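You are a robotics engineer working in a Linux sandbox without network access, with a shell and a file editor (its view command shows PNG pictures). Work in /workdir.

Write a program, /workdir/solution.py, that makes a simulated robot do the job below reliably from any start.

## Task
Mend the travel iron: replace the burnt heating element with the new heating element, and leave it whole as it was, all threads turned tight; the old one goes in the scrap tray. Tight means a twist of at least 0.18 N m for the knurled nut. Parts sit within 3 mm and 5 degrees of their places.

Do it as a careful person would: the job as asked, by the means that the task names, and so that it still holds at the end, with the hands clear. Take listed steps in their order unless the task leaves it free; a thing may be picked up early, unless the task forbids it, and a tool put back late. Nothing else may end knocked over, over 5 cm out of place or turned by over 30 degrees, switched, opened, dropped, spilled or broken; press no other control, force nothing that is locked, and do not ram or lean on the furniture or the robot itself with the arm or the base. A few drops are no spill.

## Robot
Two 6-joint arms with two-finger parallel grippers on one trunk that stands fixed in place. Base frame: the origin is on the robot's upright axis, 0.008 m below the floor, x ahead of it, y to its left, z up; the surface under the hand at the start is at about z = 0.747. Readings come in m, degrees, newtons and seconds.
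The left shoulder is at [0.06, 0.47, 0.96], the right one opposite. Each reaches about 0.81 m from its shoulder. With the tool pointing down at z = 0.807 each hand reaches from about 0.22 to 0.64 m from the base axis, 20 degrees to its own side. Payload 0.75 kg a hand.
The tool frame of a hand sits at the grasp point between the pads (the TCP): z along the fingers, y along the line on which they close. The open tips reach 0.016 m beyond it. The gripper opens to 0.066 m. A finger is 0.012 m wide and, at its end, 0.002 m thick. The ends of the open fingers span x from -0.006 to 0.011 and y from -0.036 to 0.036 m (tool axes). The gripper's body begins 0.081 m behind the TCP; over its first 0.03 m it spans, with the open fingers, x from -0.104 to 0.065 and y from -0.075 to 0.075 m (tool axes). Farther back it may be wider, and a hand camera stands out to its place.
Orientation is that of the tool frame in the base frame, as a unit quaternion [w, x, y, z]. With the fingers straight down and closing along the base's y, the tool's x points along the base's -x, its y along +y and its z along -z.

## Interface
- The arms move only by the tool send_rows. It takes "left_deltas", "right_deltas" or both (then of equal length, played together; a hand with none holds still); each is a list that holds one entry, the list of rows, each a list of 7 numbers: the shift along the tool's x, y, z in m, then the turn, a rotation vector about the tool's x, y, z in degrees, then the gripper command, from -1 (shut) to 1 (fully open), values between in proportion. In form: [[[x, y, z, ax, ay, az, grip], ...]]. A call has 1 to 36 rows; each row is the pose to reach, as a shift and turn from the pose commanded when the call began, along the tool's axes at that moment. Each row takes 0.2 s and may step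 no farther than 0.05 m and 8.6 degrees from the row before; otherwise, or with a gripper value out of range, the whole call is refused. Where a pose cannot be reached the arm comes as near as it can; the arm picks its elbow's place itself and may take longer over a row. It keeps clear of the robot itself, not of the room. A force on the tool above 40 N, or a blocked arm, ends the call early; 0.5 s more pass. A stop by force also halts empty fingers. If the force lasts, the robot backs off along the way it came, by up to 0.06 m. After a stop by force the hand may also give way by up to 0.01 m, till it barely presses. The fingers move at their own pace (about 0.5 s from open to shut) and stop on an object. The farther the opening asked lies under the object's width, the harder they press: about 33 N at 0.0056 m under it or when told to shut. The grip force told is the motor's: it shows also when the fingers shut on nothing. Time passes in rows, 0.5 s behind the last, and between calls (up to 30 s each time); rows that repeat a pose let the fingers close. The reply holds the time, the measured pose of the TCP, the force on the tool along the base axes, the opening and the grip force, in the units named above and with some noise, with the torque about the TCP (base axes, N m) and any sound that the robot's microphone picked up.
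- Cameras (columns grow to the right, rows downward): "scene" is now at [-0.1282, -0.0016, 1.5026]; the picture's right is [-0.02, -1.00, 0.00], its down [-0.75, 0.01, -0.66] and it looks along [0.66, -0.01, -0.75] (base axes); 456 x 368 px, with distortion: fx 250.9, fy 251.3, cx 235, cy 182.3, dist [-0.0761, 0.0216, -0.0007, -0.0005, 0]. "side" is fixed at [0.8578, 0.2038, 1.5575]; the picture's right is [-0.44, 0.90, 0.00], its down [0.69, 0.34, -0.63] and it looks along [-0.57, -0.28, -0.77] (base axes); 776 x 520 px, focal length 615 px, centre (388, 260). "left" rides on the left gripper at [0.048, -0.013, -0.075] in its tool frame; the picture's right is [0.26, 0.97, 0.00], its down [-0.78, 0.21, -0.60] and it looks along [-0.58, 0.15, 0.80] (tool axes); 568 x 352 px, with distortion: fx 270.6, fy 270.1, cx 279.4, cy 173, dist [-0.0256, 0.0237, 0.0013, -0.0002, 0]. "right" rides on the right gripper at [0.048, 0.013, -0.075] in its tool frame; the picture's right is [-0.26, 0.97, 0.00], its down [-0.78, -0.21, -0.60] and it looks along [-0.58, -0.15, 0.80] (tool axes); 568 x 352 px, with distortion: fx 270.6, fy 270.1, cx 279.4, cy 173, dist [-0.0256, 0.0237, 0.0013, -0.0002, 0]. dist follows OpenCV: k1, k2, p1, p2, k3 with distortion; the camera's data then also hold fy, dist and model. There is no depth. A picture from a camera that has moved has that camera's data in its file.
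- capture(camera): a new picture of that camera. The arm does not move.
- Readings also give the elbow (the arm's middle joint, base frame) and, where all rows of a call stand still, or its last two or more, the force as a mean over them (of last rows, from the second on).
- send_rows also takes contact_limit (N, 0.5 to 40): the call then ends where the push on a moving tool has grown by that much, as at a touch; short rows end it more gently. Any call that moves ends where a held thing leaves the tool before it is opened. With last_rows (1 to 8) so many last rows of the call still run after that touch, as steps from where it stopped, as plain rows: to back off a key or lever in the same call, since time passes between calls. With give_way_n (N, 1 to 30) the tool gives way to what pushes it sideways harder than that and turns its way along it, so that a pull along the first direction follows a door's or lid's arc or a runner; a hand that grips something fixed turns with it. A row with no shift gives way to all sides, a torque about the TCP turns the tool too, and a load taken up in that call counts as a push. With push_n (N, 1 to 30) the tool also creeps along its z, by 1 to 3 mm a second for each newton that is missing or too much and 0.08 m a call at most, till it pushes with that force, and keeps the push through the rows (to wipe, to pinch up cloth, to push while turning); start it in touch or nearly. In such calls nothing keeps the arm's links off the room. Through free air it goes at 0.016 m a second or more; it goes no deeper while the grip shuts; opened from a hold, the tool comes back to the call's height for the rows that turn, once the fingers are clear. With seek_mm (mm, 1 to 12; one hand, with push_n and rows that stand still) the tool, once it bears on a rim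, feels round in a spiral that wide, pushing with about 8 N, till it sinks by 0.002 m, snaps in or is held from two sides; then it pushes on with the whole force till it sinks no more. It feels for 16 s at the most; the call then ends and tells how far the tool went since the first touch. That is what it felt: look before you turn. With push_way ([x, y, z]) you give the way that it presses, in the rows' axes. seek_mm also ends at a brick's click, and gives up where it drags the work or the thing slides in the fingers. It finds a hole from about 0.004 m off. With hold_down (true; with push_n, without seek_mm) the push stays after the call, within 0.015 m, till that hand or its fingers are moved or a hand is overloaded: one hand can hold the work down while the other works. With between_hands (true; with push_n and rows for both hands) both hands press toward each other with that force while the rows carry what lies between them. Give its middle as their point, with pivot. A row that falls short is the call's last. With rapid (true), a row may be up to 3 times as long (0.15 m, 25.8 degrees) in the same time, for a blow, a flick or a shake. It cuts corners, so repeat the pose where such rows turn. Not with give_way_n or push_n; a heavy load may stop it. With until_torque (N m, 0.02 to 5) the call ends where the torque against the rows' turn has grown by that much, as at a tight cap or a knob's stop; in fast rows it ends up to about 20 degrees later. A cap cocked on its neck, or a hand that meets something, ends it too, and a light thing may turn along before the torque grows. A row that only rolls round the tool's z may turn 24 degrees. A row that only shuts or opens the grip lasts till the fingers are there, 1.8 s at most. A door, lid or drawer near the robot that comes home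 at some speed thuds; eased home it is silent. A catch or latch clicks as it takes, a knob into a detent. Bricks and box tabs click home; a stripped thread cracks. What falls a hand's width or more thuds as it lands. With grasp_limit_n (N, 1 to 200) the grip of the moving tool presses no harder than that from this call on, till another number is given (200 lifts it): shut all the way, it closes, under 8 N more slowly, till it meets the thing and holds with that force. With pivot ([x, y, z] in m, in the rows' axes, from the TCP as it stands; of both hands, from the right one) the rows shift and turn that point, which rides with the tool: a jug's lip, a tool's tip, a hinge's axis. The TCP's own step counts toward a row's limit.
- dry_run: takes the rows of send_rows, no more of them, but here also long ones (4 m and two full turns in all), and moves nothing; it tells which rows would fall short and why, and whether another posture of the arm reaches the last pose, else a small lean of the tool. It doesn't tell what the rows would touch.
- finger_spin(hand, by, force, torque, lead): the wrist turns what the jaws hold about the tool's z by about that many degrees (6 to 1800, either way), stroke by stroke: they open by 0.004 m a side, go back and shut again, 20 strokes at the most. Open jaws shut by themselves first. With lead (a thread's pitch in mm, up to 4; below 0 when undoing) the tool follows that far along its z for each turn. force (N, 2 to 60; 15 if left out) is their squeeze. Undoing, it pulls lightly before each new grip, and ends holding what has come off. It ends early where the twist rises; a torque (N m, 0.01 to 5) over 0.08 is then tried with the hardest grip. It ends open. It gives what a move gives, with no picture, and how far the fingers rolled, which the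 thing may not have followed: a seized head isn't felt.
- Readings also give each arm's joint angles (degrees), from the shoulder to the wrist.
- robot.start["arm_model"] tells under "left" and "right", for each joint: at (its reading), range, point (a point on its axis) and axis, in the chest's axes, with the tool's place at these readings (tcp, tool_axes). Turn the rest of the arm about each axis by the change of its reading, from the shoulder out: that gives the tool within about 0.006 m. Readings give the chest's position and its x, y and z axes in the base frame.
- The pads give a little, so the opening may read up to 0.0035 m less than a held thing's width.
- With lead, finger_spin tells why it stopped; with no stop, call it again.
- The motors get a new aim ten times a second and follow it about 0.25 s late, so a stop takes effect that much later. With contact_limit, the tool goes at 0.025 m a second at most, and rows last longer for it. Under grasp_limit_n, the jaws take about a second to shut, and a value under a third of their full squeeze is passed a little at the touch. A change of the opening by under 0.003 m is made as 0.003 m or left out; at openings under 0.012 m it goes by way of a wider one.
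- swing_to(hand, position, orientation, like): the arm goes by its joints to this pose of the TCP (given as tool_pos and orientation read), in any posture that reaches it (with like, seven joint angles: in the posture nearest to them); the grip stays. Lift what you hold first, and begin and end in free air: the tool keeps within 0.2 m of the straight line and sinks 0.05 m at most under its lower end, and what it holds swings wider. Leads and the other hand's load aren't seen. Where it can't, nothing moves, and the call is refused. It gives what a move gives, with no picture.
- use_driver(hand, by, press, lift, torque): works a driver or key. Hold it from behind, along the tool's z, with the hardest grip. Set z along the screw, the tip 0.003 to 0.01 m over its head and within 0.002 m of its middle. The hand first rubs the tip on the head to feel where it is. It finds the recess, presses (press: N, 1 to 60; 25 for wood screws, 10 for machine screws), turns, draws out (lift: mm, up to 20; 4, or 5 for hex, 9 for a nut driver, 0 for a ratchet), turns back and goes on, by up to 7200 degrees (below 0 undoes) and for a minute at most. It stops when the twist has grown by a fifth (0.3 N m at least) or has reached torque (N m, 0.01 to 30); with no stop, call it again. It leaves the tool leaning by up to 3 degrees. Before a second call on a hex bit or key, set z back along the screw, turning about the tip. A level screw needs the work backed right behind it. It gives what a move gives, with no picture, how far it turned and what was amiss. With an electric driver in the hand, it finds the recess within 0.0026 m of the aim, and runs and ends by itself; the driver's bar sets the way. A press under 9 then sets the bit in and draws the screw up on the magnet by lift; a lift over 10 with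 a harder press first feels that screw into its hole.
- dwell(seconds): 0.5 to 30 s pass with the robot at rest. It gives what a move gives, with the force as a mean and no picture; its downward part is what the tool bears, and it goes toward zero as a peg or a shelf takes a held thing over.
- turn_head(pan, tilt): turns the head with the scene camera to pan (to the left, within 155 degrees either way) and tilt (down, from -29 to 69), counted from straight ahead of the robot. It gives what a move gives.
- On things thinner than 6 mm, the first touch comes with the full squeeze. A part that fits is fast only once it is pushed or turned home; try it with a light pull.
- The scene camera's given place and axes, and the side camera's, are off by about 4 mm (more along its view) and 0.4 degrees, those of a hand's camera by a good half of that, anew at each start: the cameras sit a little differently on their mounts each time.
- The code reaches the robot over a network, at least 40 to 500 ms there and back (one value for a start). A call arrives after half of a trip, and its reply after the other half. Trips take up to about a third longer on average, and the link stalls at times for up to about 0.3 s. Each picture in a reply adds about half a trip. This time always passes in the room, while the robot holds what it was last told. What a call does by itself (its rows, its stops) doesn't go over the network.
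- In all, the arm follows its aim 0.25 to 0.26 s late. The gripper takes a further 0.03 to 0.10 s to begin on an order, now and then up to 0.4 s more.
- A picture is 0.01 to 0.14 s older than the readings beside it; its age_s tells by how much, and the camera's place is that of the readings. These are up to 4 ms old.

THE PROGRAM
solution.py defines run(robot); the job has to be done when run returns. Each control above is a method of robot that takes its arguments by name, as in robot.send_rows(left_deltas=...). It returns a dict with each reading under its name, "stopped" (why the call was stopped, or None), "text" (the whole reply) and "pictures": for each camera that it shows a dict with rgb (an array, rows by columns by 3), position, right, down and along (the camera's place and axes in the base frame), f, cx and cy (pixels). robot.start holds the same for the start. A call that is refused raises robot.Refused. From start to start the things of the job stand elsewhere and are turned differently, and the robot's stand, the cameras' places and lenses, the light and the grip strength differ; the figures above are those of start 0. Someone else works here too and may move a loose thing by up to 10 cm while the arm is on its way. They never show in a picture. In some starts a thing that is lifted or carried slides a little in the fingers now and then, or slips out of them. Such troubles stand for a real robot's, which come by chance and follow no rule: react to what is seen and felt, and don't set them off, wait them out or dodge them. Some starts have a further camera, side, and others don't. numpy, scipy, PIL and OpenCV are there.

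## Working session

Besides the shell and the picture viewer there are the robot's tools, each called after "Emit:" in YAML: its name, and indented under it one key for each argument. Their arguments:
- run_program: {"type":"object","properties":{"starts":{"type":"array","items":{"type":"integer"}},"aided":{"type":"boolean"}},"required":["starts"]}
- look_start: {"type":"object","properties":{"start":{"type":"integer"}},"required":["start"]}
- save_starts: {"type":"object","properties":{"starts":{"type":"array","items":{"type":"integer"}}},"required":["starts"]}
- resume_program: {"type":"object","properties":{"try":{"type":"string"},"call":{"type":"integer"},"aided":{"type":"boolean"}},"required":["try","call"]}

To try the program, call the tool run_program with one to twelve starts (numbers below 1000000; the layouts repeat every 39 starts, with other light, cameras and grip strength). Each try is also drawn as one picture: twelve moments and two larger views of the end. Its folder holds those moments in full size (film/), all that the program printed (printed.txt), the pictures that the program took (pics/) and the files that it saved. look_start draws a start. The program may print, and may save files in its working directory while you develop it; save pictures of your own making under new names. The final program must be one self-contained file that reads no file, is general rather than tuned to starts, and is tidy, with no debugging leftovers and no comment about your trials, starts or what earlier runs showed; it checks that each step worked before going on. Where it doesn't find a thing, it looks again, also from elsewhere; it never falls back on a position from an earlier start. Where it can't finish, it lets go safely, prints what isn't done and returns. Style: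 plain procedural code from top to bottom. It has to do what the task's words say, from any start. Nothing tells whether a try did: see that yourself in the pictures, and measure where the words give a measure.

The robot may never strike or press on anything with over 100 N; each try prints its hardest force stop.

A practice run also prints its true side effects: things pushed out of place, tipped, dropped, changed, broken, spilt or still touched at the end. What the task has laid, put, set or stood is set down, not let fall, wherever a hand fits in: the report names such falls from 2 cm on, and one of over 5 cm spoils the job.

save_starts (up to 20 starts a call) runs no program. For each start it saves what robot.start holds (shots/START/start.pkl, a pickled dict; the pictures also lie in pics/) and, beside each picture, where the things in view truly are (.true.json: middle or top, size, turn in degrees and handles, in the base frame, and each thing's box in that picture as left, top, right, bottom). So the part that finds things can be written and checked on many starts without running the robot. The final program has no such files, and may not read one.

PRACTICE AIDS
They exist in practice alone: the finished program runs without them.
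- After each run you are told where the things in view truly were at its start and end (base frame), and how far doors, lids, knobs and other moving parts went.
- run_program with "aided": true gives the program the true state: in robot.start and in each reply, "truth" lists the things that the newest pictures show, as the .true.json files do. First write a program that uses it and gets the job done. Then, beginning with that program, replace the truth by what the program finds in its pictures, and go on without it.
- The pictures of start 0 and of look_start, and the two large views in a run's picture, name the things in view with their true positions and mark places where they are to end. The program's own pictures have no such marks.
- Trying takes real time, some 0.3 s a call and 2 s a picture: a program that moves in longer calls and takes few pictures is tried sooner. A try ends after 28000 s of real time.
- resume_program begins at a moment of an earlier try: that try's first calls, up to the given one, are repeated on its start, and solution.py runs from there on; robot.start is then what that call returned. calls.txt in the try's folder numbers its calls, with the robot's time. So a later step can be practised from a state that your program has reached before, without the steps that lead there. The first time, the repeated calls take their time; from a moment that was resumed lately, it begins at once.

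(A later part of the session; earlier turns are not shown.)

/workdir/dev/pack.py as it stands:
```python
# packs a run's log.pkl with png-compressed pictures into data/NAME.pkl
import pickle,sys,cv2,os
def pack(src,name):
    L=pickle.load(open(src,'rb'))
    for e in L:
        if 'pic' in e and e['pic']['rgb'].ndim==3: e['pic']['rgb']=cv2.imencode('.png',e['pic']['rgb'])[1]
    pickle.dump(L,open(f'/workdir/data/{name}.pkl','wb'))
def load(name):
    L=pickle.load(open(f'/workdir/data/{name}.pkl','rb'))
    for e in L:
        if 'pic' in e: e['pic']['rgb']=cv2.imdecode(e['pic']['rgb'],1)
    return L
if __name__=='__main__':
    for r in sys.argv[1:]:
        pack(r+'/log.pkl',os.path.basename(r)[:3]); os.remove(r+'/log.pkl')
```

```bash
cd /workdir && cat src/i_finding.py src/j_job.py; cat dev/trace.py dev/build.py dev/tr.sh
```

```text
# ---------------------------------------------------------------- finding

def table_grid(step):
    return np.mgrid[0.15:0.8:step, -0.75:0.75:step].transpose(1, 2, 0)


def look_up(view, image, points, outside):
    """An image's values where these points show."""
    seen = apply(inverse(view.pose), points)
    pixels = to_pixels(view, seen)
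    shown = in_picture(view, pixels, 0) & (seen[..., 2] > 0.03)
    values = image[tuple(np.moveaxis(np.rint(pixels * shown[..., None]).astype(int), -1, 0)[::-1])]
    values[~shown] = outside
    return values


def on_table(cell, spots, height=0):
    return np.insert(spots, 2, cell.table + height, -1)


def materials(cell, view):
    """For each pixel, the chance of each material."""
    tints = tint(view.rgb)
    samples, table = look_up(view, tints, on_table(cell, table_grid(0.01)), 9).reshape(-1, 3), TABLE_TINT
    for width in (0.12, 0.08, 0.05, 0.04, 0.03, 0.03):
        weights = np.exp(-0.5 * length((samples - table) / [0.6, width, width]) ** 2)
        table = (weights @ samples + table) / (weights.sum() + 1)
    misses = ((tints[:, :, None] - table - TINTS) / TINT_SPREADS) ** 2
    chances = (1 + misses.sum(-1) / 6) ** -4.5 / TINT_SPREADS.prod(-1)
    return chances / chances.sum(-1, keepdims=True)


def plan_view(cell, names, pose):
    """Points on and around the parts as seen from high above, with the material at each."""
    corners = apply(pose @ scaled(cell.size), np.vstack([MODELS[name].points for name in names]))
    low, high = corners.min(0) - 0.012, corners.max(0) + 0.012
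    rays = np.mgrid[low[0]:high[0]:17j, low[1]:high[1]:11j].reshape(2, -1).T * [1, -1] / 9
    camera = shift(0, 0, cell.table + 9) @ turn("x", 180)
    depth, stuff = cast_rays(rays, parts_seen(cell, camera, dict.fromkeys(names, pose)))
    return apply(camera, np.c_[rays * depth[:, None], depth]), stuff


def likely_poses(cell, view, names, count):
    """Poses on the table at which the picture's colours suit the parts, the best first."""
    chances = materials(cell, view)
    chances[..., 0] = chances[..., :3].sum(-1)
    scored = []
    for face in FACES[names[0]]:
        pose = lying(cell, names[0], np.zeros(2), face)
        points, stuff = plan_view(cell, names, pose)
        weights = np.where(stuff > 0, 0.65 / np.sum(stuff > 0), 0.35 / np.sum(stuff == 0))
        own = cv2.dilate(chances[..., np.unique(stuff)[1:]].sum(-1), None)
        spots = table_grid(0.006).reshape(-1, 2)
        spots = spots[look_up(view, own, on_table(cell, spots, points[stuff > 0, 2].mean() - cell.table), 0) > 0.5]
        spots = np.insert(spots[::len(spots) // 3000 + 1], 2, 0, 1)
        index = np.arange(own.size).reshape(own.shape)
        for yaw in range(0, 360, 12):
            pixels = look_up(view, index, spots[:, None] + apply(turn("z", yaw), points), -1)
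            scores = np.log(0.05 + (pixels >= 0) * chances.reshape(own.size, -1)[pixels, stuff]) @ weights
            scored += [(scores[i], spots[i], turn("z", yaw) @ pose) for i in np.argsort(-scores)[:150]]
    chosen = []
    for score, spot, pose in sorted(scored, key=lambda entry: -entry[0]):
        if score > -2 and len(chosen) < count and all(
                length(spot - near) > 0.05 or length(gap(pose, other)[3:]) > 60 for near, other in chosen):
            chosen.append((spot, pose))
    return [shift(*spot) @ pose for spot, pose in chosen]


def recognise(cell, view, names):
    """The pose at which both the contours and the colours of the parts show in the view, or None."""
    chances, found = materials(cell, view), []
    for guess, height in product(likely_poses(cell, view, names, 5), (0,) if "sole" in names else (0.005, 0.04)):
        to_camera = view.pose[:3, 3] - middle_of(cell, names[0], guess)
        poses = dict.fromkeys(names, shift(*to_camera * height / to_camera[2]) @ guess)
        for spread in (1.5 * LOOSE, LOOSE):
            poses, share = fit(cell, view, poses, spread)
        points, stuff = plan_view(cell, names, poses[names[0]])
        seen = apply(inverse(view.pose), points[stuff > 0])
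        _, shown = cast_rays(seen[:, :2] / seen[:, 2:], parts_seen(cell, view.pose, poses))
        colour = look_up(view, chances, points[stuff > 0], 0)[np.arange(len(shown)), shown].mean()
        LOG('   candidate %.2f %.2f' % (share, colour), middle_of(cell, names[0], poses[names[0]]) * 1e3)
        if share > CONVINCING and colour > 0.27:
            found.append((share + colour / 2, poses[names[0]]))
    return max(found, key=lambda entry: entry[0], default=(0, None))[1]


def map_table(cell, view):
    """Note where the table is bare, and where something other than a tray or a known part stands on it."""
    spots = table_grid(0.015)
    chances = look_up(view, cv2.blur(materials(cell, view), (3, 3)), on_table(cell, spots), 0)
    _, patches = cv2.connectedComponents(np.uint8(chances[..., 0] > 0.5), connectivity=4)
    if not patches.any():
        raise Trouble("the table doesn't show")
    bare = patches == np.bincount(patches[patches > 0]).argmax()
    top = cv2.fillConvexPoly(np.zeros(bare.shape, np.uint8), cv2.convexHull(cv2.findNonZero(np.uint8(bare))), 1)
    seen = apply(inverse(view.pose), on_table(cell, spots)).reshape(-1, 3)
    known = cast_rays(seen[:, :2] / seen[:, 2:], parts_seen(cell, view.pose, cell.poses))[1].reshape(bare.shape) > 0
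    flat = chances[..., [list(COLOURS).index(stuff) for stuff in ("red", "cloth", "blue", "black")]].sum(-1) > 0.5
    clutter = cv2.morphologyEx(top & ~bare & ~cv2.dilate(np.uint8(known | flat), None), cv2.MORPH_OPEN, None) > 0
    cell.bare, cell.taken, cell.clutter = spots[bare], cKDTree(spots[~bare]), on_table(cell, spots[clutter], 0.09)


def red_patches(cell, view):
    """The red patches on the table, the most tray-like first: pose, and how far the shape is from a tray's."""
    bare, patches = materials(cell, view)[..., 0], []
    red = cv2.morphologyEx(np.uint8(tint(view.rgb)[..., 1] > 0.55), cv2.MORPH_OPEN, None)
    for border in cv2.findContours(red, cv2.RETR_EXTERNAL, cv2.CHAIN_APPROX_NONE)[0]:
        rim = cv2.convexHull(np.float32(on_level(view, border, cell.table + 0.01)[:, :2] * 1000))
        middle, sides, angle = cv2.minAreaRect(rim)
        pose = shift(*np.array(middle) / 1000, cell.table + 0.005) @ turn("z", angle + 90 * (sides[0] < sides[1]))
        around = on_table(cell, (middle + 1.3 * (rim[:, 0] - middle)) / 1000)
        if min(sides) > 20 and look_up(view, bare, around, 0).mean() > 0.25:
            misfit = abs(max(sides) / 200 - 1), abs(min(sides) / 120 - 1), 1 - cv2.contourArea(rim) / np.prod(sides)
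            patches.append((pose, max(misfit)))
    return sorted(patches, key=lambda patch: patch[1])


def head_view(cell):
    for arm in cell.arms:
        go_home(cell, arm)
    cell.robot.turn_head(pan=0, tilt=52)
    return make_view(cell.robot.capture(camera="scene")["pictures"]["scene"])


def look_for(cell, words, last, glimpses, find):
    """Look with the hands till find gives a pose: at its last place, where the head glimpses it, then all over."""
    def spots():
        yield from last
        yield from glimpses(head_view(cell))
        yield from ((x, y) for y in (0.1, 0.3, 0.5, -0.1, -0.3, -0.5) for x in (0.3, 0.5))

    for spot, roll in zip(spots(), cycle((0, 90, -90))):
        point = on_table(cell, np.clip(spot[:2], (0.22, -0.7), (0.65, 0.7)), 0.02)
        arm = nearest_arm(cell, point)
        go_home(cell, other_arm(cell, arm))
        arm.grip = WIDEST
        travel(cell, arm, vantage(cell, arm, point, 0.33, roll))
        pose = find(hand_view(arm))
        if pose is not None:
            return pose
    raise Trouble(f"the {words} is nowhere to be seen")


def find_tray(cell):
    cell.tray = look_for(cell, "scrap tray", [] if cell.tray is None else [cell.tray[:3, 3]],
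                         lambda view: [pose[:3, 3] for pose, _ in red_patches(cell, view)[:2] * 2],
                         lambda view: next((pose for pose, misfit in red_patches(cell, view) if misfit < 0.17), None))


def search(cell, name):
    """Find a loose part, or the sole with all that is on it, wherever it has got to."""
    names, last = cell.stack if name == "sole" else [name], cell.poses.get(name)
    pose = look_for(cell, name, [] if last is None else [middle_of(cell, name)],
                    lambda view: [middle_of(cell, name, pose) for pose in likely_poses(cell, view, names, 5)],
                    lambda view: recognise(cell, view, names))
    if name == "sole":
        pose = lying(cell, name, middle_of(cell, name, pose), turn("z", yaw_of(pose)))
    if name == "handle" and pose[:3, 0] @ last[:3, 0] < 0:
        pose = pose @ shift(2 * MIDDLES[name][0] * cell.size, 0, 0) @ turn("z", 180)
    if name == "nut":
        pose = pose @ turn("z", bearing(-pose[2, :2]))
    cell.poses.update(dict.fromkeys(names, pose))
    look_at(cell, nearest_arm(cell, middle_of(cell, name)), name, 0.22, 0, LOOSE)
    cell.lost.discard(name)


# ---------------------------------------------------------------- the job

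def survey(cell, name):
    search(cell, name)
    map_table(cell, head_view(cell))


STEPS = (
    ("finding the iron", search, "sole"),
    ("measuring the arms against the iron", calibrate, "nut"),
    ("finding the new element", survey, "new element"),
    ("pulling the handle off", take_off, "handle"),
    ("undoing the nut", take_off, "nut"),
    ("lifting the hood off", take_off, "hood"),
    ("putting the burnt element in the scrap tray", scrap, "burnt element"),
    ("fitting the new element", put_on, "new element"),
    ("fitting the hood", put_on, "hood"),
    ("starting the nut on its thread", put_on, "nut"),
    ("turning the nut tight", tighten, "nut"),
    ("pressing the handle home", put_on, "handle"),
)


def begin(robot):
    cell = Record(robot=robot, arms=[], poses={}, size=1.0, table=0.745, lost=set(), tray=None, clutter=np.zeros((0, 3)),
                  stack=["sole", "burnt element", "hood", "nut", "handle"])
    for hand in HANDS:
        arm = Record(robot=robot, hand=hand, offsets=np.zeros(6), grip=WIDEST, held=None, jolted=True)
        note(arm, robot.start)
        arm.mount = arm.stated_mount = inverse(where(arm)) @ make_view(robot.start["pictures"][hand]).pose
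        cell.arms.append(arm)
    return cell


def on_pins(cell, name):
    own = inverse(cell.poses["sole"]) @ cell.poses[name]
    off = apply(own - np.eye(4), MIDDLES[name] * cell.size)
    return (length(off[:2]) < 0.005 and abs(off[2]) < (0.012 if name in ("nut", "handle") else 0.004)
            and tilt_of(own) < 10 and (name == "nut" or abs(yaw_of(own)) < 5))


def recover(cell):
    """After trouble, empty the hands and find what has been lost."""
    for arm in cell.arms:
        if arm.held and arm.opening > 0.008:
            park(cell, arm)
        elif arm.grip < WIDEST:
            cell.lost |= {arm.held} - {None}
            let_go(cell, arm)
    for name in [name for name in MODELS if name in cell.lost]:
        search(cell, name)
        if name not in cell.stack and on_pins(cell, name):
            cell.stack.append(name)
            cell.poses[name] = cell.poses["sole"]


def run(robot):
    cell = begin(robot)
    for words, step, name in STEPS:
        for attempt in range(3):
            try:
                if attempt:
                    recover(cell)
                step(cell, name)
                break
            except Trouble as trouble:
                LOG('CAUGHT', trouble)
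        else:
            break
    for arm in cell.arms:
        go_home(cell, arm)
import pickle as _pk, time as _tm
np.set_printoptions(precision=1,suppress=True,linewidth=200)
_T=dict(pics=[],n=0,last=None,truth=None,f=open('trace.txt','w'))
def LOG(*a): print(_T['n'],*a,file=_T['f'],flush=True)
def LOGP(*a): pass
MM=np.array([1e3,1e3,1e3,1,1,1])
def TRUE(*names):
    for t in _T['truth'] or []:
        if any(n.split()[0] in t['name'] for n in names): LOG('  true',t['name'][-14:],t['centre'],t['yaw'],t['tilt'],t['foot_top_z'])
class _Robot:
    def __init__(s,r): s.r=r; s.start=r.start; s.Refused=r.Refused
    def __getattr__(s,n):
        def f(**kw):
            _T['n']+=1; r=getattr(s.r,n)(**kw); _T['truth']=r.get('truth')
            if n=='capture':
                p=dict(r['pictures'][kw['camera']]); p['rgb']=cv2.imencode('.png',p['rgb'])[1]
                _T['pics'].append(dict(pic=p,cam=kw['camera'],n=_T['n'],truth=r.get('truth'),fits=[]))
            elif n not in('dry_run','turn_head'):
                h=kw.get('hand') or ('left' if 'left_deltas' in kw else 'right')
                LOG('   .',n[:5],h[0],'t%.0f'%r['t'],np.array(r[h+'_tool_pos'])*1e3,'q5',r[h+'_joint angles'][6],'F',r[h+'_force'],'Mz',r[h+'_moment'][2],'op%.1f'%(r[h+'_opening']*1e3),r[h+'_finger_force'],'STOP '+r['stopped'] if r['stopped'] else '','HEARD '+r['heard'] if r.get('heard') else '')
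            return r
        return f
def _wrap():
    G=globals()
    def deco(n,after):
        o=G[n]
        def f(*a,**k):
            r=o(*a,**k); after(r,*a,**k); return r
        G[n]=f
    def a_fit(r,cell,view,poses,spread,pivot=None):
        n=list(poses)[0]; m=shift(*MIDDLES[n]*cell.size)
        if not _T.get('quiet'): LOG(' fit',len(_T['pics'])-1,'+'.join(poses),'%.2f'%r[1],gap(poses[n]@m,r[0][n]@m)*MM,'tilt%.1f'%tilt_of(r[0][n]),*['ERR %s %.0f t%d'%((apply(r[0][n],MIDDLES[n]*cell.size)-t['centre'])*1e3,wrap(yaw_of(r[0][n])-t['yaw']),t['tilt']) for t in _T['truth'] or [] if n.split()[0] in t['name']])
        _T['pics'][-1]['fits'].append(dict(guess=dict(poses),poses=r[0],score=r[1],size=cell.size,camera=view.pose,spread=spread,quiet=_T.get('quiet'),blinds=[([k for k,v in {**MODELS,**FINGERS}.items() if v is m][0],p) for m,p in view.blinds]))
    deco('fit',a_fit)
    rec=G['recognise']
    def recognise(*a):
        _T['quiet']=True
        try: return rec(*a)
        finally: _T['quiet']=False
    G['recognise']=recognise
    deco('home_in',lambda r,arm,pose,within:LOG(' home_in miss',gap(where(arm),pose)*MM,'trim',r*MM,'q',arm.joints))
    deco('fit_offsets',lambda r,cell,s:LOG(' calib size %.4f table %.4f'%(cell.size,cell.table),*[a.offsets for a in cell.arms]))
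    def step(n):
        o=G[n]
        def f(*a,**k):
            LOG(n,*[x if isinstance(x,str) else getattr(x,'hand','') for x in a])
            return o(*a,**k)
        G[n]=f
    for n in 'find_tray search take_hold lift set_down park pull_handle undo_nut recover insert'.split():
        if n in G: step(n)
    _T['states']={}
    def top(i,o):
        def f(cell,name):
            st=Record(**{k:v for k,v in vars(cell).items() if k!='robot'}); st.arms=[Record(**{k:v for k,v in vars(a).items() if k!='robot'}) for a in cell.arms]
            _T['states'][_T['n']]=_pk.dumps((i,st)); _pk.dump(_T['states'],open('states.pkl','wb'))
            LOG('STEP',i,o.__name__,name)
            try: return o(cell,name)
            except Trouble as e: LOG('TROUBLE',e); raise
        return f
    G['STEPS']=[(w,top(i,o),n) for i,(w,o,n) in enumerate(G['STEPS'])]
    if '_RESUME' in G:
        import zlib,base64
        i,st=_pk.loads(zlib.decompress(base64.b64decode(_RESUME[1]))); G['STEPS']=G['STEPS'][i:_RESUME[2]]; _T['n']=_RESUME[0]
        def begin(robot):
            st.robot=robot
            for a in st.arms: a.robot=robot
            return st
        G['begin']=begin
    o=G['run']
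    def run(robot):
        t=_tm.time(); c=_tm.process_time()
        try: o(_Robot(robot))
        finally:
            LOG('END wall %.0f cpu %.0f pics %d'%(_tm.time()-t,_tm.process_time()-c,len(_T['pics']))); _pk.dump(_T['pics'],open('log.pkl','wb'))
    G['run']=run
_wrap()
# build.py [extra files] [resume=RUN:CALL[:endstep]]
import glob,sys,pickle,zlib,base64
s=''.join(open(f).read() for f in sorted(glob.glob('/workdir/src/*.py')))
for a in sys.argv[1:]:
    if a.startswith('resume='):
        r,n,*e=a[7:].split(':'); st=pickle.load(open(f'/workdir/runs/{r}/states.pkl','rb'))[int(n)]
        s+='\n_RESUME=(%s,%r,%s)\n'%(n,base64.b64encode(zlib.compress(st)),e[0] if e else None)
for f in sys.argv[1:]:
    if not f.startswith('resume='): s+='\n'+open(f).read()
open('/workdir/solution.py','w').write(s.rstrip()+'\n')
compile(s,'solution.py','exec'); print(len(s.splitlines()),'lines')
import dis,builtins
code=compile(s,'solution.py','exec'); stored={i.argval for i in dis.get_instructions(code) if i.opname=='STORE_NAME'}; used=set()
def walk(c):
    used.update(i.argval for i in dis.get_instructions(c) if i.opname in('LOAD_GLOBAL','LOAD_NAME'))
    for k in c.co_consts:
        if hasattr(k,'co_code'): walk(k)
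walk(code); print('undefined',used-stored-set(dir(builtins))-{'_RESUME'},'unused',stored-used-{'run','__doc__'})
#!/bin/bash
# tr.sh run from to [all]
awk -v a=$2 -v b=$3 '$1>=a && $1<=b' /workdir/runs/$1/trace.txt | if [ -z "$4" ]; then grep -v '^[0-9]*    \. .*[0-9]  $'; else cat; fi | sed 's/burnt element/bur/g; s/new element/new/g; s/  */ /g; s/ron sole plate/sole/; s/send_ //' | cut -c1-170
```

```bash
cd /workdir && ls runs | tail; dev/tr.sh 022_start0 150 330 | head -150
```

```text
017_start7
017_start9
018_start17
019_start17
020_start0
020_start17
021_start0
021_start17
022_start0
022_start17
150 lift right hood
152 fit 33 hood 0.72 [ 0.9 0. 0.1 -0.1 0. -0. ] tilt1.0 ERR [-2.7 -2.9 -1.5] 0 t1
152 fit 33 hood 0.72 [ 0.9 0.3 -0.1 0.1 0.4 -0.1] tilt1.1 ERR [-2.8 -2.6 -1.6] 0 t1
152 park right
152 set_down right 
155 fit 34 hood 0.74 [ 0.1 -0.1 0. 0.1 0. -0. ] tilt0.4 ERR [-2.6 -1.2 -1.5] -0 t0
155 fit 34 hood 0.75 [ 0. -0.1 0.1 0.2 0.5 -0.1] tilt0.8 ERR [-2.7 -1.2 -1.4] -0 t0
160 fit 35 hood 0.78 [-0.9 0.6 1.3 0.4 0.2 -0.1] tilt0.5 ERR [-2.9 -1.4 -1.1] -0 t0
160 fit 35 hood 0.78 [-1. 0.3 0.3 -0. 0. -0. ] tilt0.0 ERR [-3. -1.7 -2.1] -0 t0
160 STEP 6 scrap bur
160 find_tray 
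166 take_hold left bur 
168 fit 38 sole+bur 0.67 [ 0. 1.3 -0.2 0. -0. 0.2] tilt0.0 ERR [-2.4 0.1 -2. ] 1 t0
170 home_in miss [-0.6 -0.2 0.8 -0.1 0.2 -0.1] trim [0. 0. 0. 0. 0. 0.] q [ 56.8 60.3 42.7 -1.9 75.9 -41.5]
172 lift left bur
174 fit 39 bur 0.57 [ 0.3 -0.6 0. 0.1 -0. 0.3] tilt0.7 ERR [-2.5 -0.7 -1.6] 0 t0
174 fit 39 bur 0.58 [ 0.4 -0. 0.3 -0. 0.1 0.3] tilt0.6 ERR [-2.4 -0.2 -1.3] 0 t0
174 set_down left 
176 fit 40 bur 0.51 [ 0. 0.1 0. -0. 0. 0. ] tilt0.2 ERR [-2.6 -0.1 -0.3] 1 t0
176 fit 40 bur 0.47 [-0.6 -5.6 -1.7 2.8 -0.3 0.4] tilt3.0 ERR [-3.2 -5.8 -2. ] 1 t0
181 fit 41 bur 0.60 [0.6 2.1 4.3 0.8 3.5 0.2] tilt3.6 ERR [-1.4 2.1 1.3] 0 t0
181 STEP 7 put_on new
181 take_hold right new 
186 fit 42 new 0.71 [-0.2 -1.2 2. -1.1 0.2 -0.7] tilt1.5 ERR [-3.3 -2. -0.1] -0 t2
189 home_in miss [ 0.6 -0.2 -0.1 0.2 -0.1 0.1] trim [-1.8 0.2 -0.3 -0.1 0.3 0.1] q [ 23.5 15.2 127.1 -1.4 35. -59. ]
191 lift right new
193 fit 43 new 0.68 [ 0.2 0.3 -0. -0.3 0. 0.1] tilt1.4 ERR [-4. -2.3 0.5] -0 t1
193 fit 43 new 0.68 [ 0.2 0.4 0.1 -0.6 -0.2 0.1] tilt1.7 ERR [-4. -2.2 0.7] -0 t1
195 fit 44 new 0.64 [ 0. -0. -0. -0.1 0. -0.1] tilt0.2 ERR [-2.4 -1.8 -1.5] -0 t0
195 fit 44 new 0.64 [ 0. -0. -0.1 -0.1 -0.3 -0. ] tilt0.2 ERR [-2.4 -1.7 -1.6] -0 t0
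195 fit 44 sole 0.67 [ 0.9 -1.9 -0.2 0. 0. 0.1] tilt0.0 ERR [-1.6 -1.8 -2.2] -0 t0
197 fit 45 new 0.71 [ 0. 0. -0.1 0. -0. 0.1] tilt0.1 ERR [-2.2 -2.4 -0.9] -0 t0
197 fit 45 new 0.71 [ 0. 0. -0.3 0.2 -0.4 0.1] tilt0.3 ERR [-2.2 -2.5 -1.1] -0 t0
201 home_in miss [-0.4 0.2 -0.2 0.1 -0. 0. ] trim [ 0.1 0.7 0.9 -0. -0.1 0. ] q [ 54.5 50.5 55.6 0.4 72.1 -23.3]
202 true sole [0.386, -0.019, 0.775] -99.0 0 [0.747, 0.802]
202 true eating element [0.388, -0.014, 0.812] -99.0 0 [0.805, 0.818]
203 down to 38 [-0.8 0.1 41.3 0. -0.1 0.2]
204 down to 32 [-0.4 -0.3 31.9 -0. -0.1 0.2]
205 down to 26 [-0.2 -0.2 25.7 -0. -0.1 0.2]
206 down to 20 [-0.1 -0.2 20.2 -0. -0.1 0.2]
207 down to 14 [ 0.3 -0.1 13.6 -0. -0.1 0. ]
208 down to 8 [ 0. -0. 7.2 -0. -0.1 0. ]
209 down to 2 [-0.1 0.2 1.5 -0. -0.1 0. ]
210 down to -4 [-0.5 0.1 0.8 -0. -0.1 0.2]
211 true sole [0.387, -0.018, 0.775] -99.0 0 [0.747, 0.802]
211 true eating element [0.388, -0.013, 0.765] -99.0 0 [0.759, 0.772]
214 true sole [0.386, -0.018, 0.775] -99.0 0 [0.747, 0.802]
214 true eating element [0.388, -0.013, 0.765] -99.0 0 [0.759, 0.772]
214 STEP 8 put_on hood
214 take_hold right hood 
217 fit 49 hood 0.06 [ 9.5 -1.8 10.3 -12. -1.9 -4.3] tilt12.2 ERR [-83.5 -9.5 8.2] -5 t0
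217 fit 49 hood 0.04 [ 9. -23. 0. -0. 0. 8.5] tilt0.0 ERR [-84. -30.7 -2.4] 8 t0
217 TROUBLE the hood is not where it was
217 CAUGHT the hood is not where it was
217 recover 
217 search hood
220 candidate 0.79 0.82 [ 554.8 -157.5 760.9]
220 candidate 0.79 0.82 [ 554.7 -157.6 761.1]
220 candidate 0.52 0.67 [ 548.2 -189.7 761.8]
220 candidate 0.51 0.71 [ 539.9 -191. 771. ]
220 candidate 0.79 0.82 [ 555.2 -157.4 760.5]
220 candidate 0.79 0.82 [ 554.7 -157.6 761.1]
220 candidate 0.45 0.62 [ 538.8 -206.3 768.8]
220 candidate 0.43 0.61 [ 530.4 -206.2 779.1]
220 candidate 0.46 0.75 [ 524.9 -191. 773.1]
220 candidate 0.31 0.77 [ 497.7 -185.8 807.5]
222 fit 51 hood 0.75 [-1.7 -1.8 1.8 0.3 1.2 0.2] tilt0.3 ERR [-4. -2.4 -1.1] -0 t0
222 fit 51 hood 0.74 [-1.2 -1.9 0.3 0. -0. 0.3] tilt0.0 ERR [-3.5 -2.4 -2.2] -0 t0
222 STEP 8 put_on hood
222 take_hold right hood 
225 fit 52 hood 0.79 [0. 1.1 1.1 0.5 0.1 0.1] tilt0.5 ERR [-3.5 -1.3 -1.1] -0 t0
225 fit 52 hood 0.78 [-0.1 0.9 0.4 -0. 0. 0.2] tilt0.0 ERR [-3.6 -1.5 -2. ] 0 t0
227 home_in miss [ 0.5 0.2 1.7 -0.1 -0.2 0. ] trim [0. 0. 0. 0. 0. 0.] q [ 32.4 60. 41.6 0.5 76.9 135.2]
229 lift right hood
230 . r t535 [ 556.8 -151.6 807.6] q5 135.2 F [11.5, 7.5, -1.2] Mz 0.0 op0.0 26.1 STOP stopped in row 7 (right hand): the held thing left the tool; the commanded pose is 
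230 TROUBLE stopped in row 7 (right hand): the held thing left the tool; the commanded pose is now the measured one
230 CAUGHT stopped in row 7 (right hand): the held thing left the tool; the commanded pose is now the measured one
230 recover 
232 search hood
236 candidate 0.79 0.83 [ 552.1 -158.7 761.7]
236 candidate 0.79 0.82 [ 552.1 -158.7 761.7]
236 candidate 0.44 0.67 [ 543.1 -191.2 766.4]
236 candidate 0.45 0.64 [ 542. -191.7 768.3]
236 candidate 0.79 0.82 [ 552.1 -158.7 761.6]
236 candidate 0.79 0.82 [ 552.1 -158.7 761.7]
236 candidate 0.34 0.57 [ 539.2 -230.3 759.5]
236 candidate 0.36 0.56 [ 538.9 -230.3 760.2]
236 candidate 0.15 0.33 [ 505.5 -188.1 770.5]
236 candidate 0.16 0.30 [ 489.3 -184.7 800.7]
238 fit 54 hood 0.75 [-0.6 -0.7 1.1 0.5 0.1 0.2] tilt0.4 ERR [-3.5 -2.4 -1.2] -0 t0
238 fit 54 hood 0.74 [-0.1 -0.7 0.2 -0. -0. 0.4] tilt0.0 ERR [-3.1 -2.5 -2.2] -0 t0
238 STEP 8 put_on hood
238 take_hold right hood 
241 fit 55 hood 0.79 [0.2 0.9 0.9 0.5 0.1 0.1] tilt0.5 ERR [-2.9 -1.5 -1.2] -0 t0
241 fit 55 hood 0.78 [ 0.1 0.7 0.3 -0. 0. 0.1] tilt0.0 ERR [-3. -1.7 -2.1] -0 t0
245 home_in miss [-0.7 -0.2 -1.4 0.1 0.2 -0.3] trim [ 0.5 0.4 2.5 0.1 -0.2 0.1] q [ 32.6 59.4 42.1 0.2 76.7 136.2]
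247 lift right hood
249 fit 56 hood 0.69 [ 1.1 -0.8 0.2 -0. 0. 0. ] tilt1.0 ERR [-3.7 -1.5 -1.6] -0 t1
249 fit 56 hood 0.75 [ 1.2 -0.5 1. 0.5 0.4 -0.1] tilt1.3 ERR [-3.6 -1.3 -0.8] -0 t1
252 fit 57 hood 0.70 [-0.2 0.1 0.1 0. 0. -0.1] tilt0.2 ERR [-2.9 -1.3 -2.1] 0 t0
252 fit 57 hood 0.71 [-0.2 -0.1 0.4 -0.2 0.3 -0.1] tilt0.6 ERR [-2.9 -1.5 -1.7] 0 t0
252 fit 57 sole+new 0.65 [ 1.3 1.4 -0.2 0. 0. 0.1] tilt0.0 ERR [-0.3 -1.4 -2.3] -0 t0
254 fit 58 hood 0.70 [ 0.1 -0.1 0. -0. 0. -0.1] tilt0.1 ERR [-2.2 -1.9 -2.3] -0 t0
254 fit 58 hood 0.72 [-0. -0.2 0.3 -0. 0.7 -0. ] tilt0.7 ERR [-2.3 -2. -2.1] -0 t0
256 home_in miss [-0.3 0.1 0.7 0.2 0.3 0.3] trim [ 0.4 1.2 1.6 -0. -0.2 -0.2] q [ 54.2 49.1 57.2 0.3 72.2 -24.2]
257 true sole [0.386, -0.018, 0.775] -99.0 0 [0.747, 0.802]
257 true avel iron hood [0.389, -0.018, 0.806] -99.0 1 [0.789, 0.823]
258 down to 23 [-2.1 2.1 28.1 0.6 0.3 -0.2]
259 down to 17 [-3.2 2.8 27.7 0.7 0.6 -0.2]
260 true sole [0.386, -0.018, 0.775] -99.0 0 [0.747, 0.802]
260 true avel iron hood [0.391, -0.015, 0.803] -99.0 1 [0.784, 0.821]
263 true sole [0.387, -0.018, 0.775] -99.0 0 [0.747, 0.802]
263 true avel iron hood [0.41, -0.03, 0.786] -105.0 40 [0.747, 0.826]
263 STEP 9 put_on nut
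263 take_hold right nut 
265 fit 62 nut 0.60 [ 0.3 1.3 -1.5 3.7 7. 0.1] tilt6.2 ERR [-2.5 -0.8 -5.7] -152 t0
265 fit 62 nut 0.56 [ 1.3 0. -0. 0. 0. -0.5] tilt0.0 ERR [-1.4 -2. -2.3] -153 t0
265 fit 62 nut 0.56 [ 1.1 -1.3 -0. 0. 0. -0.5] tilt0.0 ERR [-1.4 -2. -2.3] -152 t0
267 home_in miss [-0.4 -0.6 -0.8 -0.3 0.5 -0.3] trim [0. 0. 0. 0. 0. 0.] q [ 41. 26.8 110.8 9.4 39.4 -113. ]
269 lift right nut
271 fit 63 nut 0.13 [-0.9 -0.1 0.1 0. -0. 0.1] tilt5.9 ERR [-2. 3.6 -6.1] -152 t3
271 fit 63 nut 0.24 [-4.4 1.7 -5. 5.9 10.2 0.8] tilt17.2 ERR [ -5.6 5.4 -11.1] -150 t3
271 TROUBLE the nut has slid in the fingers
271 CAUGHT the nut has slid in the fingers
271 recover 
271 park right
271 set_down right 
273 fit 64 nut 0.11 [-0.8 0.2 0. 0. 0. 0.1] tilt0.3 ERR [-0.6 4.1 -5.7] -152 t5
273 fit 64 nut 0.20 [-4.7 2.2 -6.4 4.1 7.1 0.2] tilt8.0 ERR [ -4.5 6.1 -12.1] -152 t5
273 CAUGHT the nut has slid in the fingers
273 recover 
273 park right
273 set_down right 
275 fit 65 nut 0.11 [-0.8 0.1 0. 0. 0. 0.1] tilt0.3 ERR [-0.6 4. -5.7] -152 t5
275 fit 65 nut 0.21 [-4.5 2. -6.3 5.5 9.4 0.2] tilt10.7 ERR [ -4.3 5.9 -12. ] -152 t5
275 CAUGHT the nut has slid in the fingers
277 END wall 585 cpu 40 pics 66
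```

```bash
cd /workdir && cat dev/show.py dev/lib.py; dev/tr.sh 022_start17 225 330 | head -120
```

```text
# usage: show.py run scale ncols idx[:fit][@x,y,w] ...   draws logged fits
import sys; sys.path.insert(0,'/workdir/dev')
from lib import *
run_=glob.glob('/workdir/runs/'+sys.argv[1]+'*')[0] if not os.path.isdir('/workdir/runs/'+sys.argv[1]) else '/workdir/runs/'+sys.argv[1]
L=pickle.load(open(run_+'/log.pkl','rb')); ims=[]
for a in sys.argv[4:]:
    crop=None
    if '@' in a: a,c=a.split('@'); crop=tuple(map(float,c.split(',')))
    i,*j=a.split(':'); e=L[int(i)]; p=dict(e['pic']); p['rgb']=cv2.imdecode(p['rgb'],1); v=make_view(p); s=None; txt=a
    if e['fits'] and j!=['n']:
        f=e['fits'][int(j[0]) if j else -1]
        bodies=[(MODELS[n],inverse(f['camera'])@P@scaled(f['size'])) for n,P in f['poses'].items()]+[({**MODELS,**FINGERS}[k],P) for k,P in f['blinds']]
        s=contours(v,bodies)
        if len(s.pixel):
            o,ft=find_edges(v,s,5); near=(ft*np.exp(-.5*(o/.7)**2)).sum(1); s.support=near/(near+.15)
        txt+=' %s %.2f'%(list(f['poses'])[-1],f['score'])
    v.rgb=np.asarray(p['rgb'],np.float32)
    ims.append(draw(v,s,float(sys.argv[2]),crop,txt))
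grid(ims,int(sys.argv[3]))
import sys,glob,json,os,pickle,time
sys.path.insert(0,'/workdir/dev')
for f in sorted(glob.glob('/workdir/src/*.py')): exec(compile(open(f).read(),f,'exec'))
from pack import load
np.set_printoptions(precision=3,suppress=True,linewidth=200)
def loadlog(path):
    L=pickle.load(open(path,'rb'))
    for e in L:
        if 'pic' in e: e['pic']['rgb']=cv2.imdecode(e['pic']['rgb'],1)
    return L
def tool(r,h):
    T=shift(*r[h+'_tool_pos']); q=r[h+'_orientation']; T[:3,:3]=Rotation.from_quat([*q[1:],q[0]]).as_matrix(); return T
def draw(view,s,k=1.0,crop=None,text=''):
    H,W=view.rgb.shape[:2]; x,y,w=crop or (W/2,H/2,W); ow,oh=int(568*k),int(352*k); z=ow/w
    im=cv2.warpAffine(np.clip(view.rgb[:,:,::-1],0,255).astype(np.uint8),np.array([[z,0,ow/2-z*x],[0,z,oh/2-z*y]]),(ow,oh),flags=cv2.INTER_CUBIC)
    if s is not None:
        sup=getattr(s,'support',np.ones(len(s.pixel)))
        for p,u in zip(s.pixel,sup):
            cv2.circle(im,tuple(np.round((z*(p-[x,y])+[ow/2,oh/2])*16).astype(int).tolist()),14,(0,255,255) if u>0.5 else(255,0,255),-1,cv2.LINE_AA,4)
    cv2.putText(im,text,(4,14),0,0.45,(255,255,255),1)
    return im
def grid(ims,n,f='/tmp/z.png'):
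    ims=list(ims)
    while len(ims)%n: ims.append(ims[0]*0)
    cv2.imwrite(f,np.vstack([np.hstack(ims[i:i+n]) for i in range(0,len(ims),n)]))
NAMES={'travel iron sole plate':('sole',17,28.5,.18),'travel iron hood':('hood',17,29,.177),'knurled nut':('nut',0,48.5,.026),'travel iron handle':('handle',4.6,74.6,.128),'new heating element':('new element',11.85,18.75,.1397),'burnt heating element':('burnt element',11.85,18.75,.1397)}
def true_poses(truth,k=None):
    T={t['name']:t for t in truth}; out={}
    if k is None: so=T['travel iron sole plate']; k=(so['size'][0]+so['size'][1])/0.27
    for n,t in T.items():
        if n in NAMES:
            a,x,z,_=NAMES[n]; out[a]=shift(*t['centre'])@turn('z',t['yaw'])@shift(-x*k/1000,0,-z*k/1000)
    return out,k
227 home_in miss [-0.4 0. 0.4 0.1 0.1 0.1] trim [ 0.2 1.4 2.1 0.2 -0.1 0. ] q [ 61. 54.2 49.2 6.9 68.1 -45.3]
228 true sole [0.329, 0.064, 0.773] -77.0 0 [0.744, 0.802]
228 true eating element [0.33, 0.069, 0.811] -77.0 1 [0.803, 0.819]
229 down to 40 [-0.7 -0.6 42.9 0. -0. -0. ]
230 down to 34 [ 0.1 -1.5 35. 0. -0. -0. ]
231 down to 28 [ 0.8 -2. 26.8 -0.2 -0.3 -0.1]
232 down to 22 [-0.1 -1. 22.4 -0.1 -0.1 -0.1]
233 down to 16 [ 0.6 -1.7 15.6 -0.2 -0.3 -0.1]
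234 down to 10 [ 0.2 -1.2 10.3 -0.1 -0.3 -0.1]
235 down to 4 [ 0.2 -1.1 3.2 -0.1 -0.3 -0.1]
236 down to -2 [-0.4 -0.7 1.4 0. -0.2 -0.1]
237 down to -8 [-1.3 0. 1.4 0.1 0.1 -0.2]
238 true sole [0.33, 0.064, 0.773] -77.0 0 [0.744, 0.802]
238 true eating element [0.33, 0.07, 0.764] -77.0 1 [0.756, 0.772]
241 true sole [0.33, 0.065, 0.773] -77.0 0 [0.744, 0.802]
241 true eating element [0.33, 0.07, 0.763] -77.0 0 [0.756, 0.77]
241 STEP 8 put_on hood
241 take_hold left hood 
245 fit 51 hood 0.82 [-0.2 0.3 0.7 0.4 -0.1 0.1] tilt0.4 ERR [5.5 0.5 1.2] 0 t0
245 fit 51 hood 0.81 [-0. -0.1 0.2 0. -0. -0. ] tilt0.0 ERR [5.7 0.2 0.5] -0 t0
251 home_in miss [-0.1 0.5 -0.7 -0.1 0. -0.2] trim [2.4 0.8 0.3 0. 0.2 0.2] q [ 12.1 27.3 104.7 -1.2 48.9 -70.2]
253 lift left hood
255 fit 52 hood 0.73 [ 0.2 0.3 0.3 -0.1 -0.1 0.1] tilt0.6 ERR [5.6 0.4 1. ] -0 t1
255 fit 52 hood 0.77 [-0. 0.9 1.1 0.1 -0.2 0.2] tilt0.5 ERR [5.4 1. 1.8] 0 t1
258 fit 53 hood 0.75 [-0.1 0.2 0.3 0.1 -0. 0.1] tilt0.6 ERR [ 5.7 -0.9 -0.5] -1 t1
258 fit 53 hood 0.77 [-0.2 0.6 0.9 0.2 -0. 0.2] tilt0.6 ERR [ 5.6 -0.5 0.1] -1 t1
258 fit 53 sole+new 0.64 [ 1.2 1.4 -0.2 0. 0. -0.2] tilt0.1 ERR [ 7.1 -0.1 -0.2] -0 t0
260 fit 54 hood 0.77 [-0.1 0.3 0.2 0.1 0. 0.1] tilt0.1 ERR [ 5.6 -0.4 0.2] -0 t0
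260 fit 54 hood 0.78 [-0.2 0.5 0.6 0.1 0.1 0.1] tilt0.0 ERR [ 5.5 -0.1 0.6] -0 t0
268 home_in miss [ 0.3 0.5 -0. 0.1 0.1 0.4] trim [ 4.6 0.6 2.7 -0.1 -0.2 0.1] q [ 56.4 36.7 81.4 -1.2 62.8 -24.1]
269 true sole [0.33, 0.065, 0.773] -77.0 0 [0.744, 0.802]
269 true avel iron hood [0.331, 0.064, 0.806] -78.0 0 [0.788, 0.824]
270 down to 24 [ 0.6 -0.6 26.8 0. -0.1 0.3]
271 down to 18 [ 0.1 -0.7 17.9 -0.1 0.2 0.1]
272 down to 12 [ 0.6 -0.3 12.5 0. 0.1 0.1]
273 down to 6 [-0. -0. 6.4 0.1 0.1 0. ]
274 down to 0 [ 0.2 -0.3 0.4 -0.1 0.1 0. ]
275 down to -6 [ 0.7 0.1 0.1 0.2 -0. 0. ]
276 true sole [0.331, 0.064, 0.773] -77.0 0 [0.744, 0.802]
276 true avel iron hood [0.332, 0.064, 0.773] -77.0 0 [0.756, 0.791]
279 true sole [0.33, 0.064, 0.773] -77.0 0 [0.744, 0.802]
279 true avel iron hood [0.33, 0.063, 0.773] -77.0 0 [0.756, 0.791]
279 STEP 9 put_on nut
279 take_hold left nut 
282 fit 58 nut 0.15 [ 3.6 -6.9 -5.1 4.1 0.7 -0. ] tilt4.2 ERR [ 8.3 -7.4 -5.2] 26 t0
282 fit 58 nut 0.13 [ 3.5 -8.7 -0. 0. 0. 0.9] tilt0.0 ERR [ 8.2 -9.2 -0.1] 27 t0
282 TROUBLE the nut is not where it was
282 CAUGHT the nut is not where it was
282 recover 
282 search nut
284 candidate 0.43 0.70 [264.1 449.4 759.7]
284 candidate 0.36 0.65 [242.1 449.3 796.3]
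284 candidate 0.49 0.72 [264.1 449.3 759.8]
284 candidate 0.39 0.57 [243.2 449.2 794.9]
284 candidate 0.56 0.72 [264.3 449.7 760.4]
284 candidate 0.44 0.66 [242.1 453. 795.6]
284 candidate 0.48 0.69 [264.2 449.7 760.5]
284 candidate 0.38 0.66 [242.2 453. 795.5]
284 candidate 0.49 0.76 [272.9 448.4 745. ]
284 candidate 0.30 0.57 [245.2 449.4 787.8]
286 fit 60 nut 0.56 [ 2.5 -0.8 -3.9 -3.3 3. 1.6] tilt104.0 ERR [ 1.8 -1.1 5.6] -126 t0
286 fit 60 nut 0.47 [ 2.7 -0.1 0. -0. 0. 0.4] tilt90.0 ERR [ 2. -0.4 6.5] -129 t0
286 fit 60 nut 0.47 [ 0.1 0.6 0. -0. 0. -0.2] tilt90.0 ERR [ 2. -0.4 6.5] -128 t0
286 STEP 9 put_on nut
286 TROUBLE there is no way to carry the nut
286 CAUGHT there is no way to carry the nut
286 recover 
286 STEP 9 put_on nut
286 TROUBLE there is no way to carry the nut
286 CAUGHT there is no way to carry the nut
287 END wall 624 cpu 36 pics 61
```

```bash
cd /workdir && python3 dev/show.py 022_start0 1.0 3 44 45 46:n 57 58 59:n 62 63:0 64:n
```

```text
(no output)
```

View /tmp/z.png

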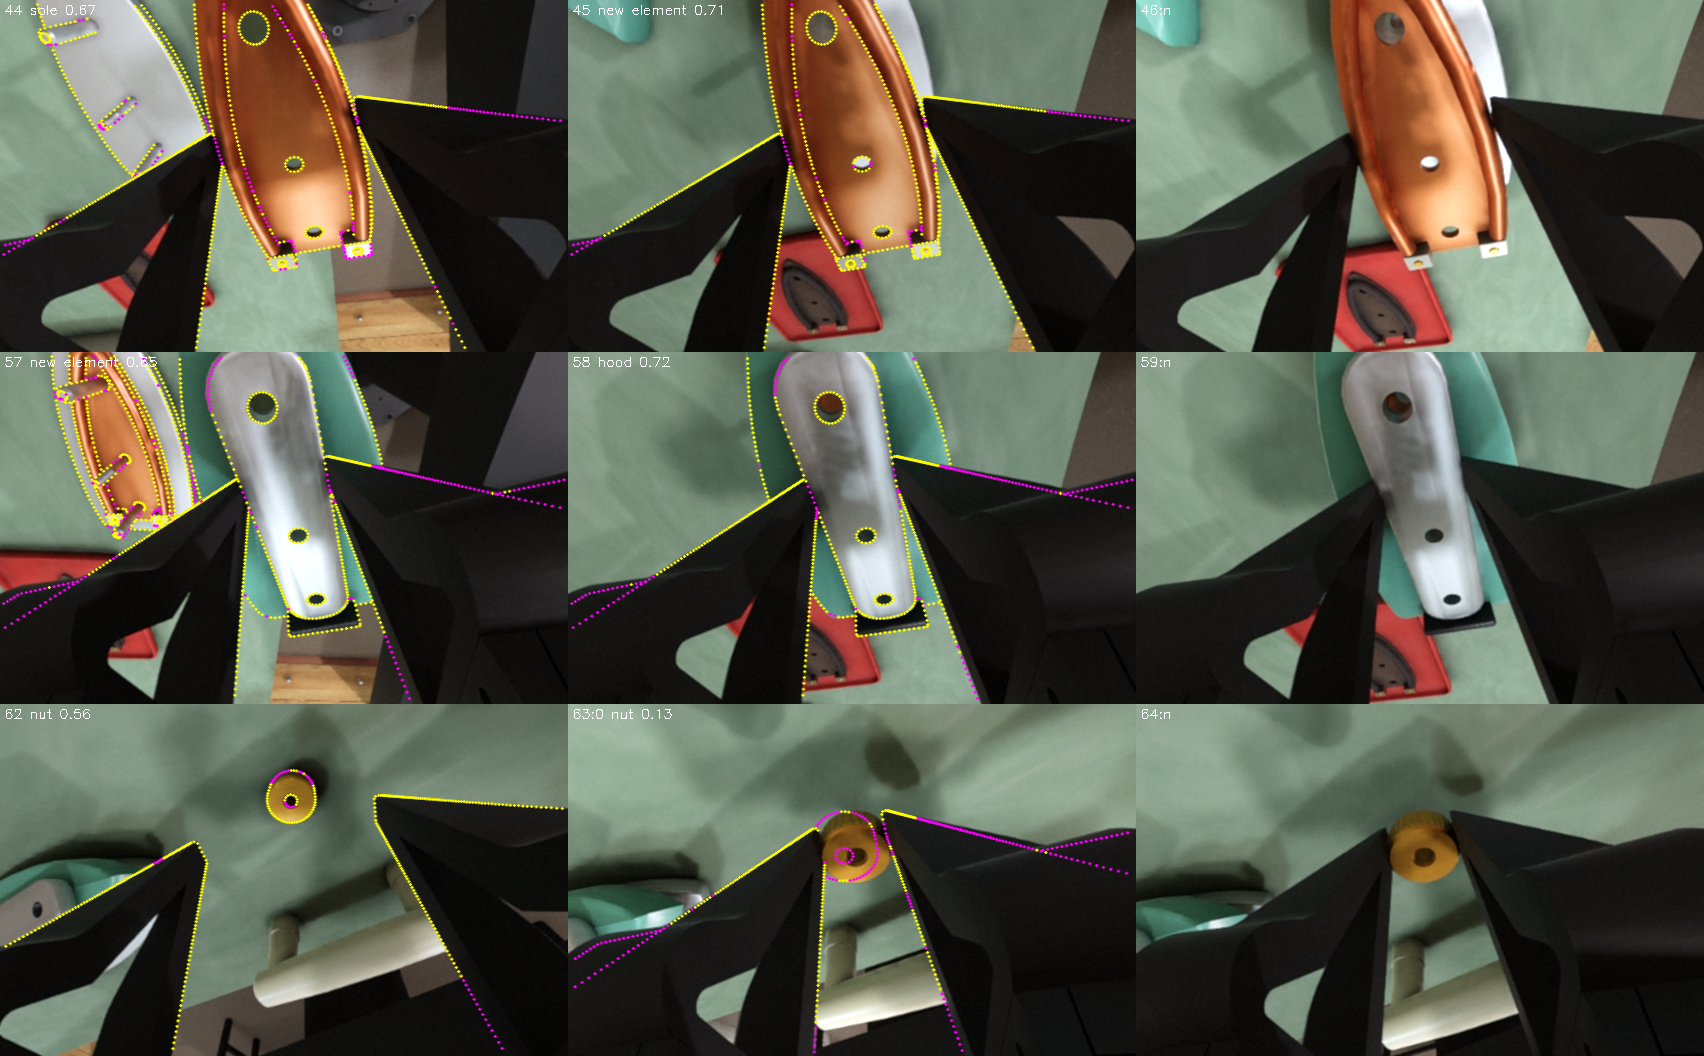

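```bash
cd /workdir && dev/tr.sh 022_start17 60 175 | grep -E "fit|STEP|try|true nurl|true knur" | cut -c1-130 | head -60; python3 dev/show.py 022_start17 0.7 4 58:n@290,90,140 58@290,90,140 60:n@280,150,140 60@280,150,140
```

```text
81 fit 18 handle 0.60 [-0.8 5.4 -0.1 0.4 0.1 -0.8] tilt0.3 ERR [4.8 4.2 0.5] -2 t5
81 fit 18 handle 0.77 [-0.9 3.5 1. 3.8 0.8 0.1] tilt3.8 ERR [4.8 2.3 1.6] -1 t5
84 fit 19 handle 0.76 [-0.1 -0.1 0. -0.1 -0. 0.2] tilt0.3 ERR [ 4.3 -3.4 2.2] 0 t1
84 fit 19 handle 0.77 [ 0.2 1.2 -0. -0.9 0.1 0.3] tilt1.1 ERR [ 4.6 -2.1 2.2] 0 t1
89 fit 20 handle 0.83 [ 1.2 -0.5 3.7 -0.2 -0.6 0.4] tilt0.6 ERR [ 5.2 -4.5 3.4] -1 t0
89 fit 20 handle 0.75 [ 1.2 2.9 0.2 -0. -0. 0.3] tilt0.0 ERR [ 5.2 -1.1 -0.1] -1 t0
89 fit 20 handle 0.75 [ 0. 3.4 0.2 -0. -0. -0.1] tilt0.0 ERR [ 5.2 -1.1 -0.1] -1 t0
89 STEP 4 take_off nut
93 fit 21 sole+bur+hood+nut 0.64 [ 0.8 -0. -0.2 0. -0. 0.4] tilt0.0 ERR [ 6. -0.9 -0.1] -0 t0
96 fit 22 sole+bur+hood+nut 0.66 [ 0.4 -0.3 0.1 0. -0. -0.1] tilt0.0 ERR [ 6.5 -1.2 0. ] -0 t0
100 true knurled nut [0.328, 0.076, 0.796] -40.0 0 [0.79, 0.803]
104 fit 23 sole+bur+hood+nut 0.68 [-0.1 0. 0.2 0. -0. 0. ] tilt0.1 ERR [ 6.4 -1.1 0.2] -0 t0
108 true knurled nut [0.327, 0.077, 0.797] -100.0 0 [0.79, 0.804]
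112 fit 24 sole+bur+hood+nut 0.68 [-0.3 0.4 0.1 0. -0. 0.1] tilt0.1 ERR [ 6.1 -0.7 0.3] -0 t0
118 true knurled nut [0.327, 0.076, 0.798] -150.0 0 [0.791, 0.804]
122 fit 25 sole+bur+hood+nut 0.60 [ 0.1 -0.3 0. 0. -0. -0. ] tilt0.1 ERR [ 6.1 -1. 0.3] -0 t0
125 true knurled nut [0.328, 0.077, 0.799] 164.0 0 [0.792, 0.805]
129 fit 26 sole+bur+hood+nut 0.69 [ 0.1 0.1 -0. 0. -0. 0. ] tilt0.1 ERR [ 6.3 -1. 0.3] -0 t0
132 true knurled nut [0.328, 0.076, 0.8] 117.0 0 [0.793, 0.806]
133 try [-1.2 1.6 -0. 0.5 0.3 -0. ]
138 fit 27 sole+bur+hood+nut 0.68 [-0.8 1.2 0. 0. -0. -0.1] tilt0.1 ERR [ 5.5 -0.7 0.3] -0 t0
141 true knurled nut [0.327, 0.077, 0.8] 72.0 0 [0.794, 0.807]
142 try [-0.6 0. 6.5 0.3 0.2 -0.1]
144 fit 28 nut 0.58 [-0.1 1.2 -0. 0. 0. -0. ] tilt0.0 ERR [ 4.9 -0.9 0.1] 27 t0
144 fit 28 nut 0.67 [-0.3 1.4 -0.7 5.1 0.9 0. ] tilt5.1 ERR [ 4.7 -0.7 -0.7] 27 t0
147 fit 29 nut 0.59 [-0.1 -0.1 0. 0. 0. 0. ] tilt0.4 ERR [ 5.4 -0.4 -0. ] 27 t5
147 fit 29 nut 0.59 [-0.2 -0.2 0.3 0.1 0. -0. ] tilt0.4 ERR [ 5.3 -0.4 0.2] 27 t5
152 fit 30 nut 0.52 [ 0. -0.2 -1. 1.8 -2.6 0.2] tilt3.2 ERR [ 5. -0.2 -1.1] 26 t0
152 fit 30 nut 0.52 [-0.3 -0.5 -0. 0. -0. -0.2] tilt0.0 ERR [ 4.7 -0.5 -0.1] 26 t0
152 STEP 5 take_off hood
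154 fit 31 sole+bur+hood 0.78 [-0.7 1.4 -0.1 0. 0. -0.1] tilt0.1 ERR [4.7 1.7 0.2] -0 t0
163 fit 32 hood 0.77 [ 0.7 -0.3 0.1 0.1 0. 0.5] tilt0.7 ERR [ 5.2 0.1 -0.1] -0 t1
163 fit 32 hood 0.77 [ 0.7 -0.2 0.3 0.2 0.1 0.5] tilt0.8 ERR [5.2 0.2 0. ] -0 t1
166 fit 33 hood 0.76 [-0. 0. 0. -0. -0. -0.] tilt0.2 ERR [5. 0.8 1.8] 0 t0
166 fit 33 hood 0.76 [-0. 0.1 0.1 -0.1 -0.1 -0. ] tilt0.3 ERR [5. 0.9 1.8] 0 t0
171 fit 34 hood 0.82 [ 1.6 -1.4 1. 0.4 0. 0.1] tilt0.4 ERR [5.6 0.6 1.3] 0 t0
171 fit 34 hood 0.81 [ 1.7 -1.8 0.2 0. -0. -0.1] tilt0.0 ERR [5.7 0.2 0.5] -0 t0
171 STEP 6 scrap bur
```

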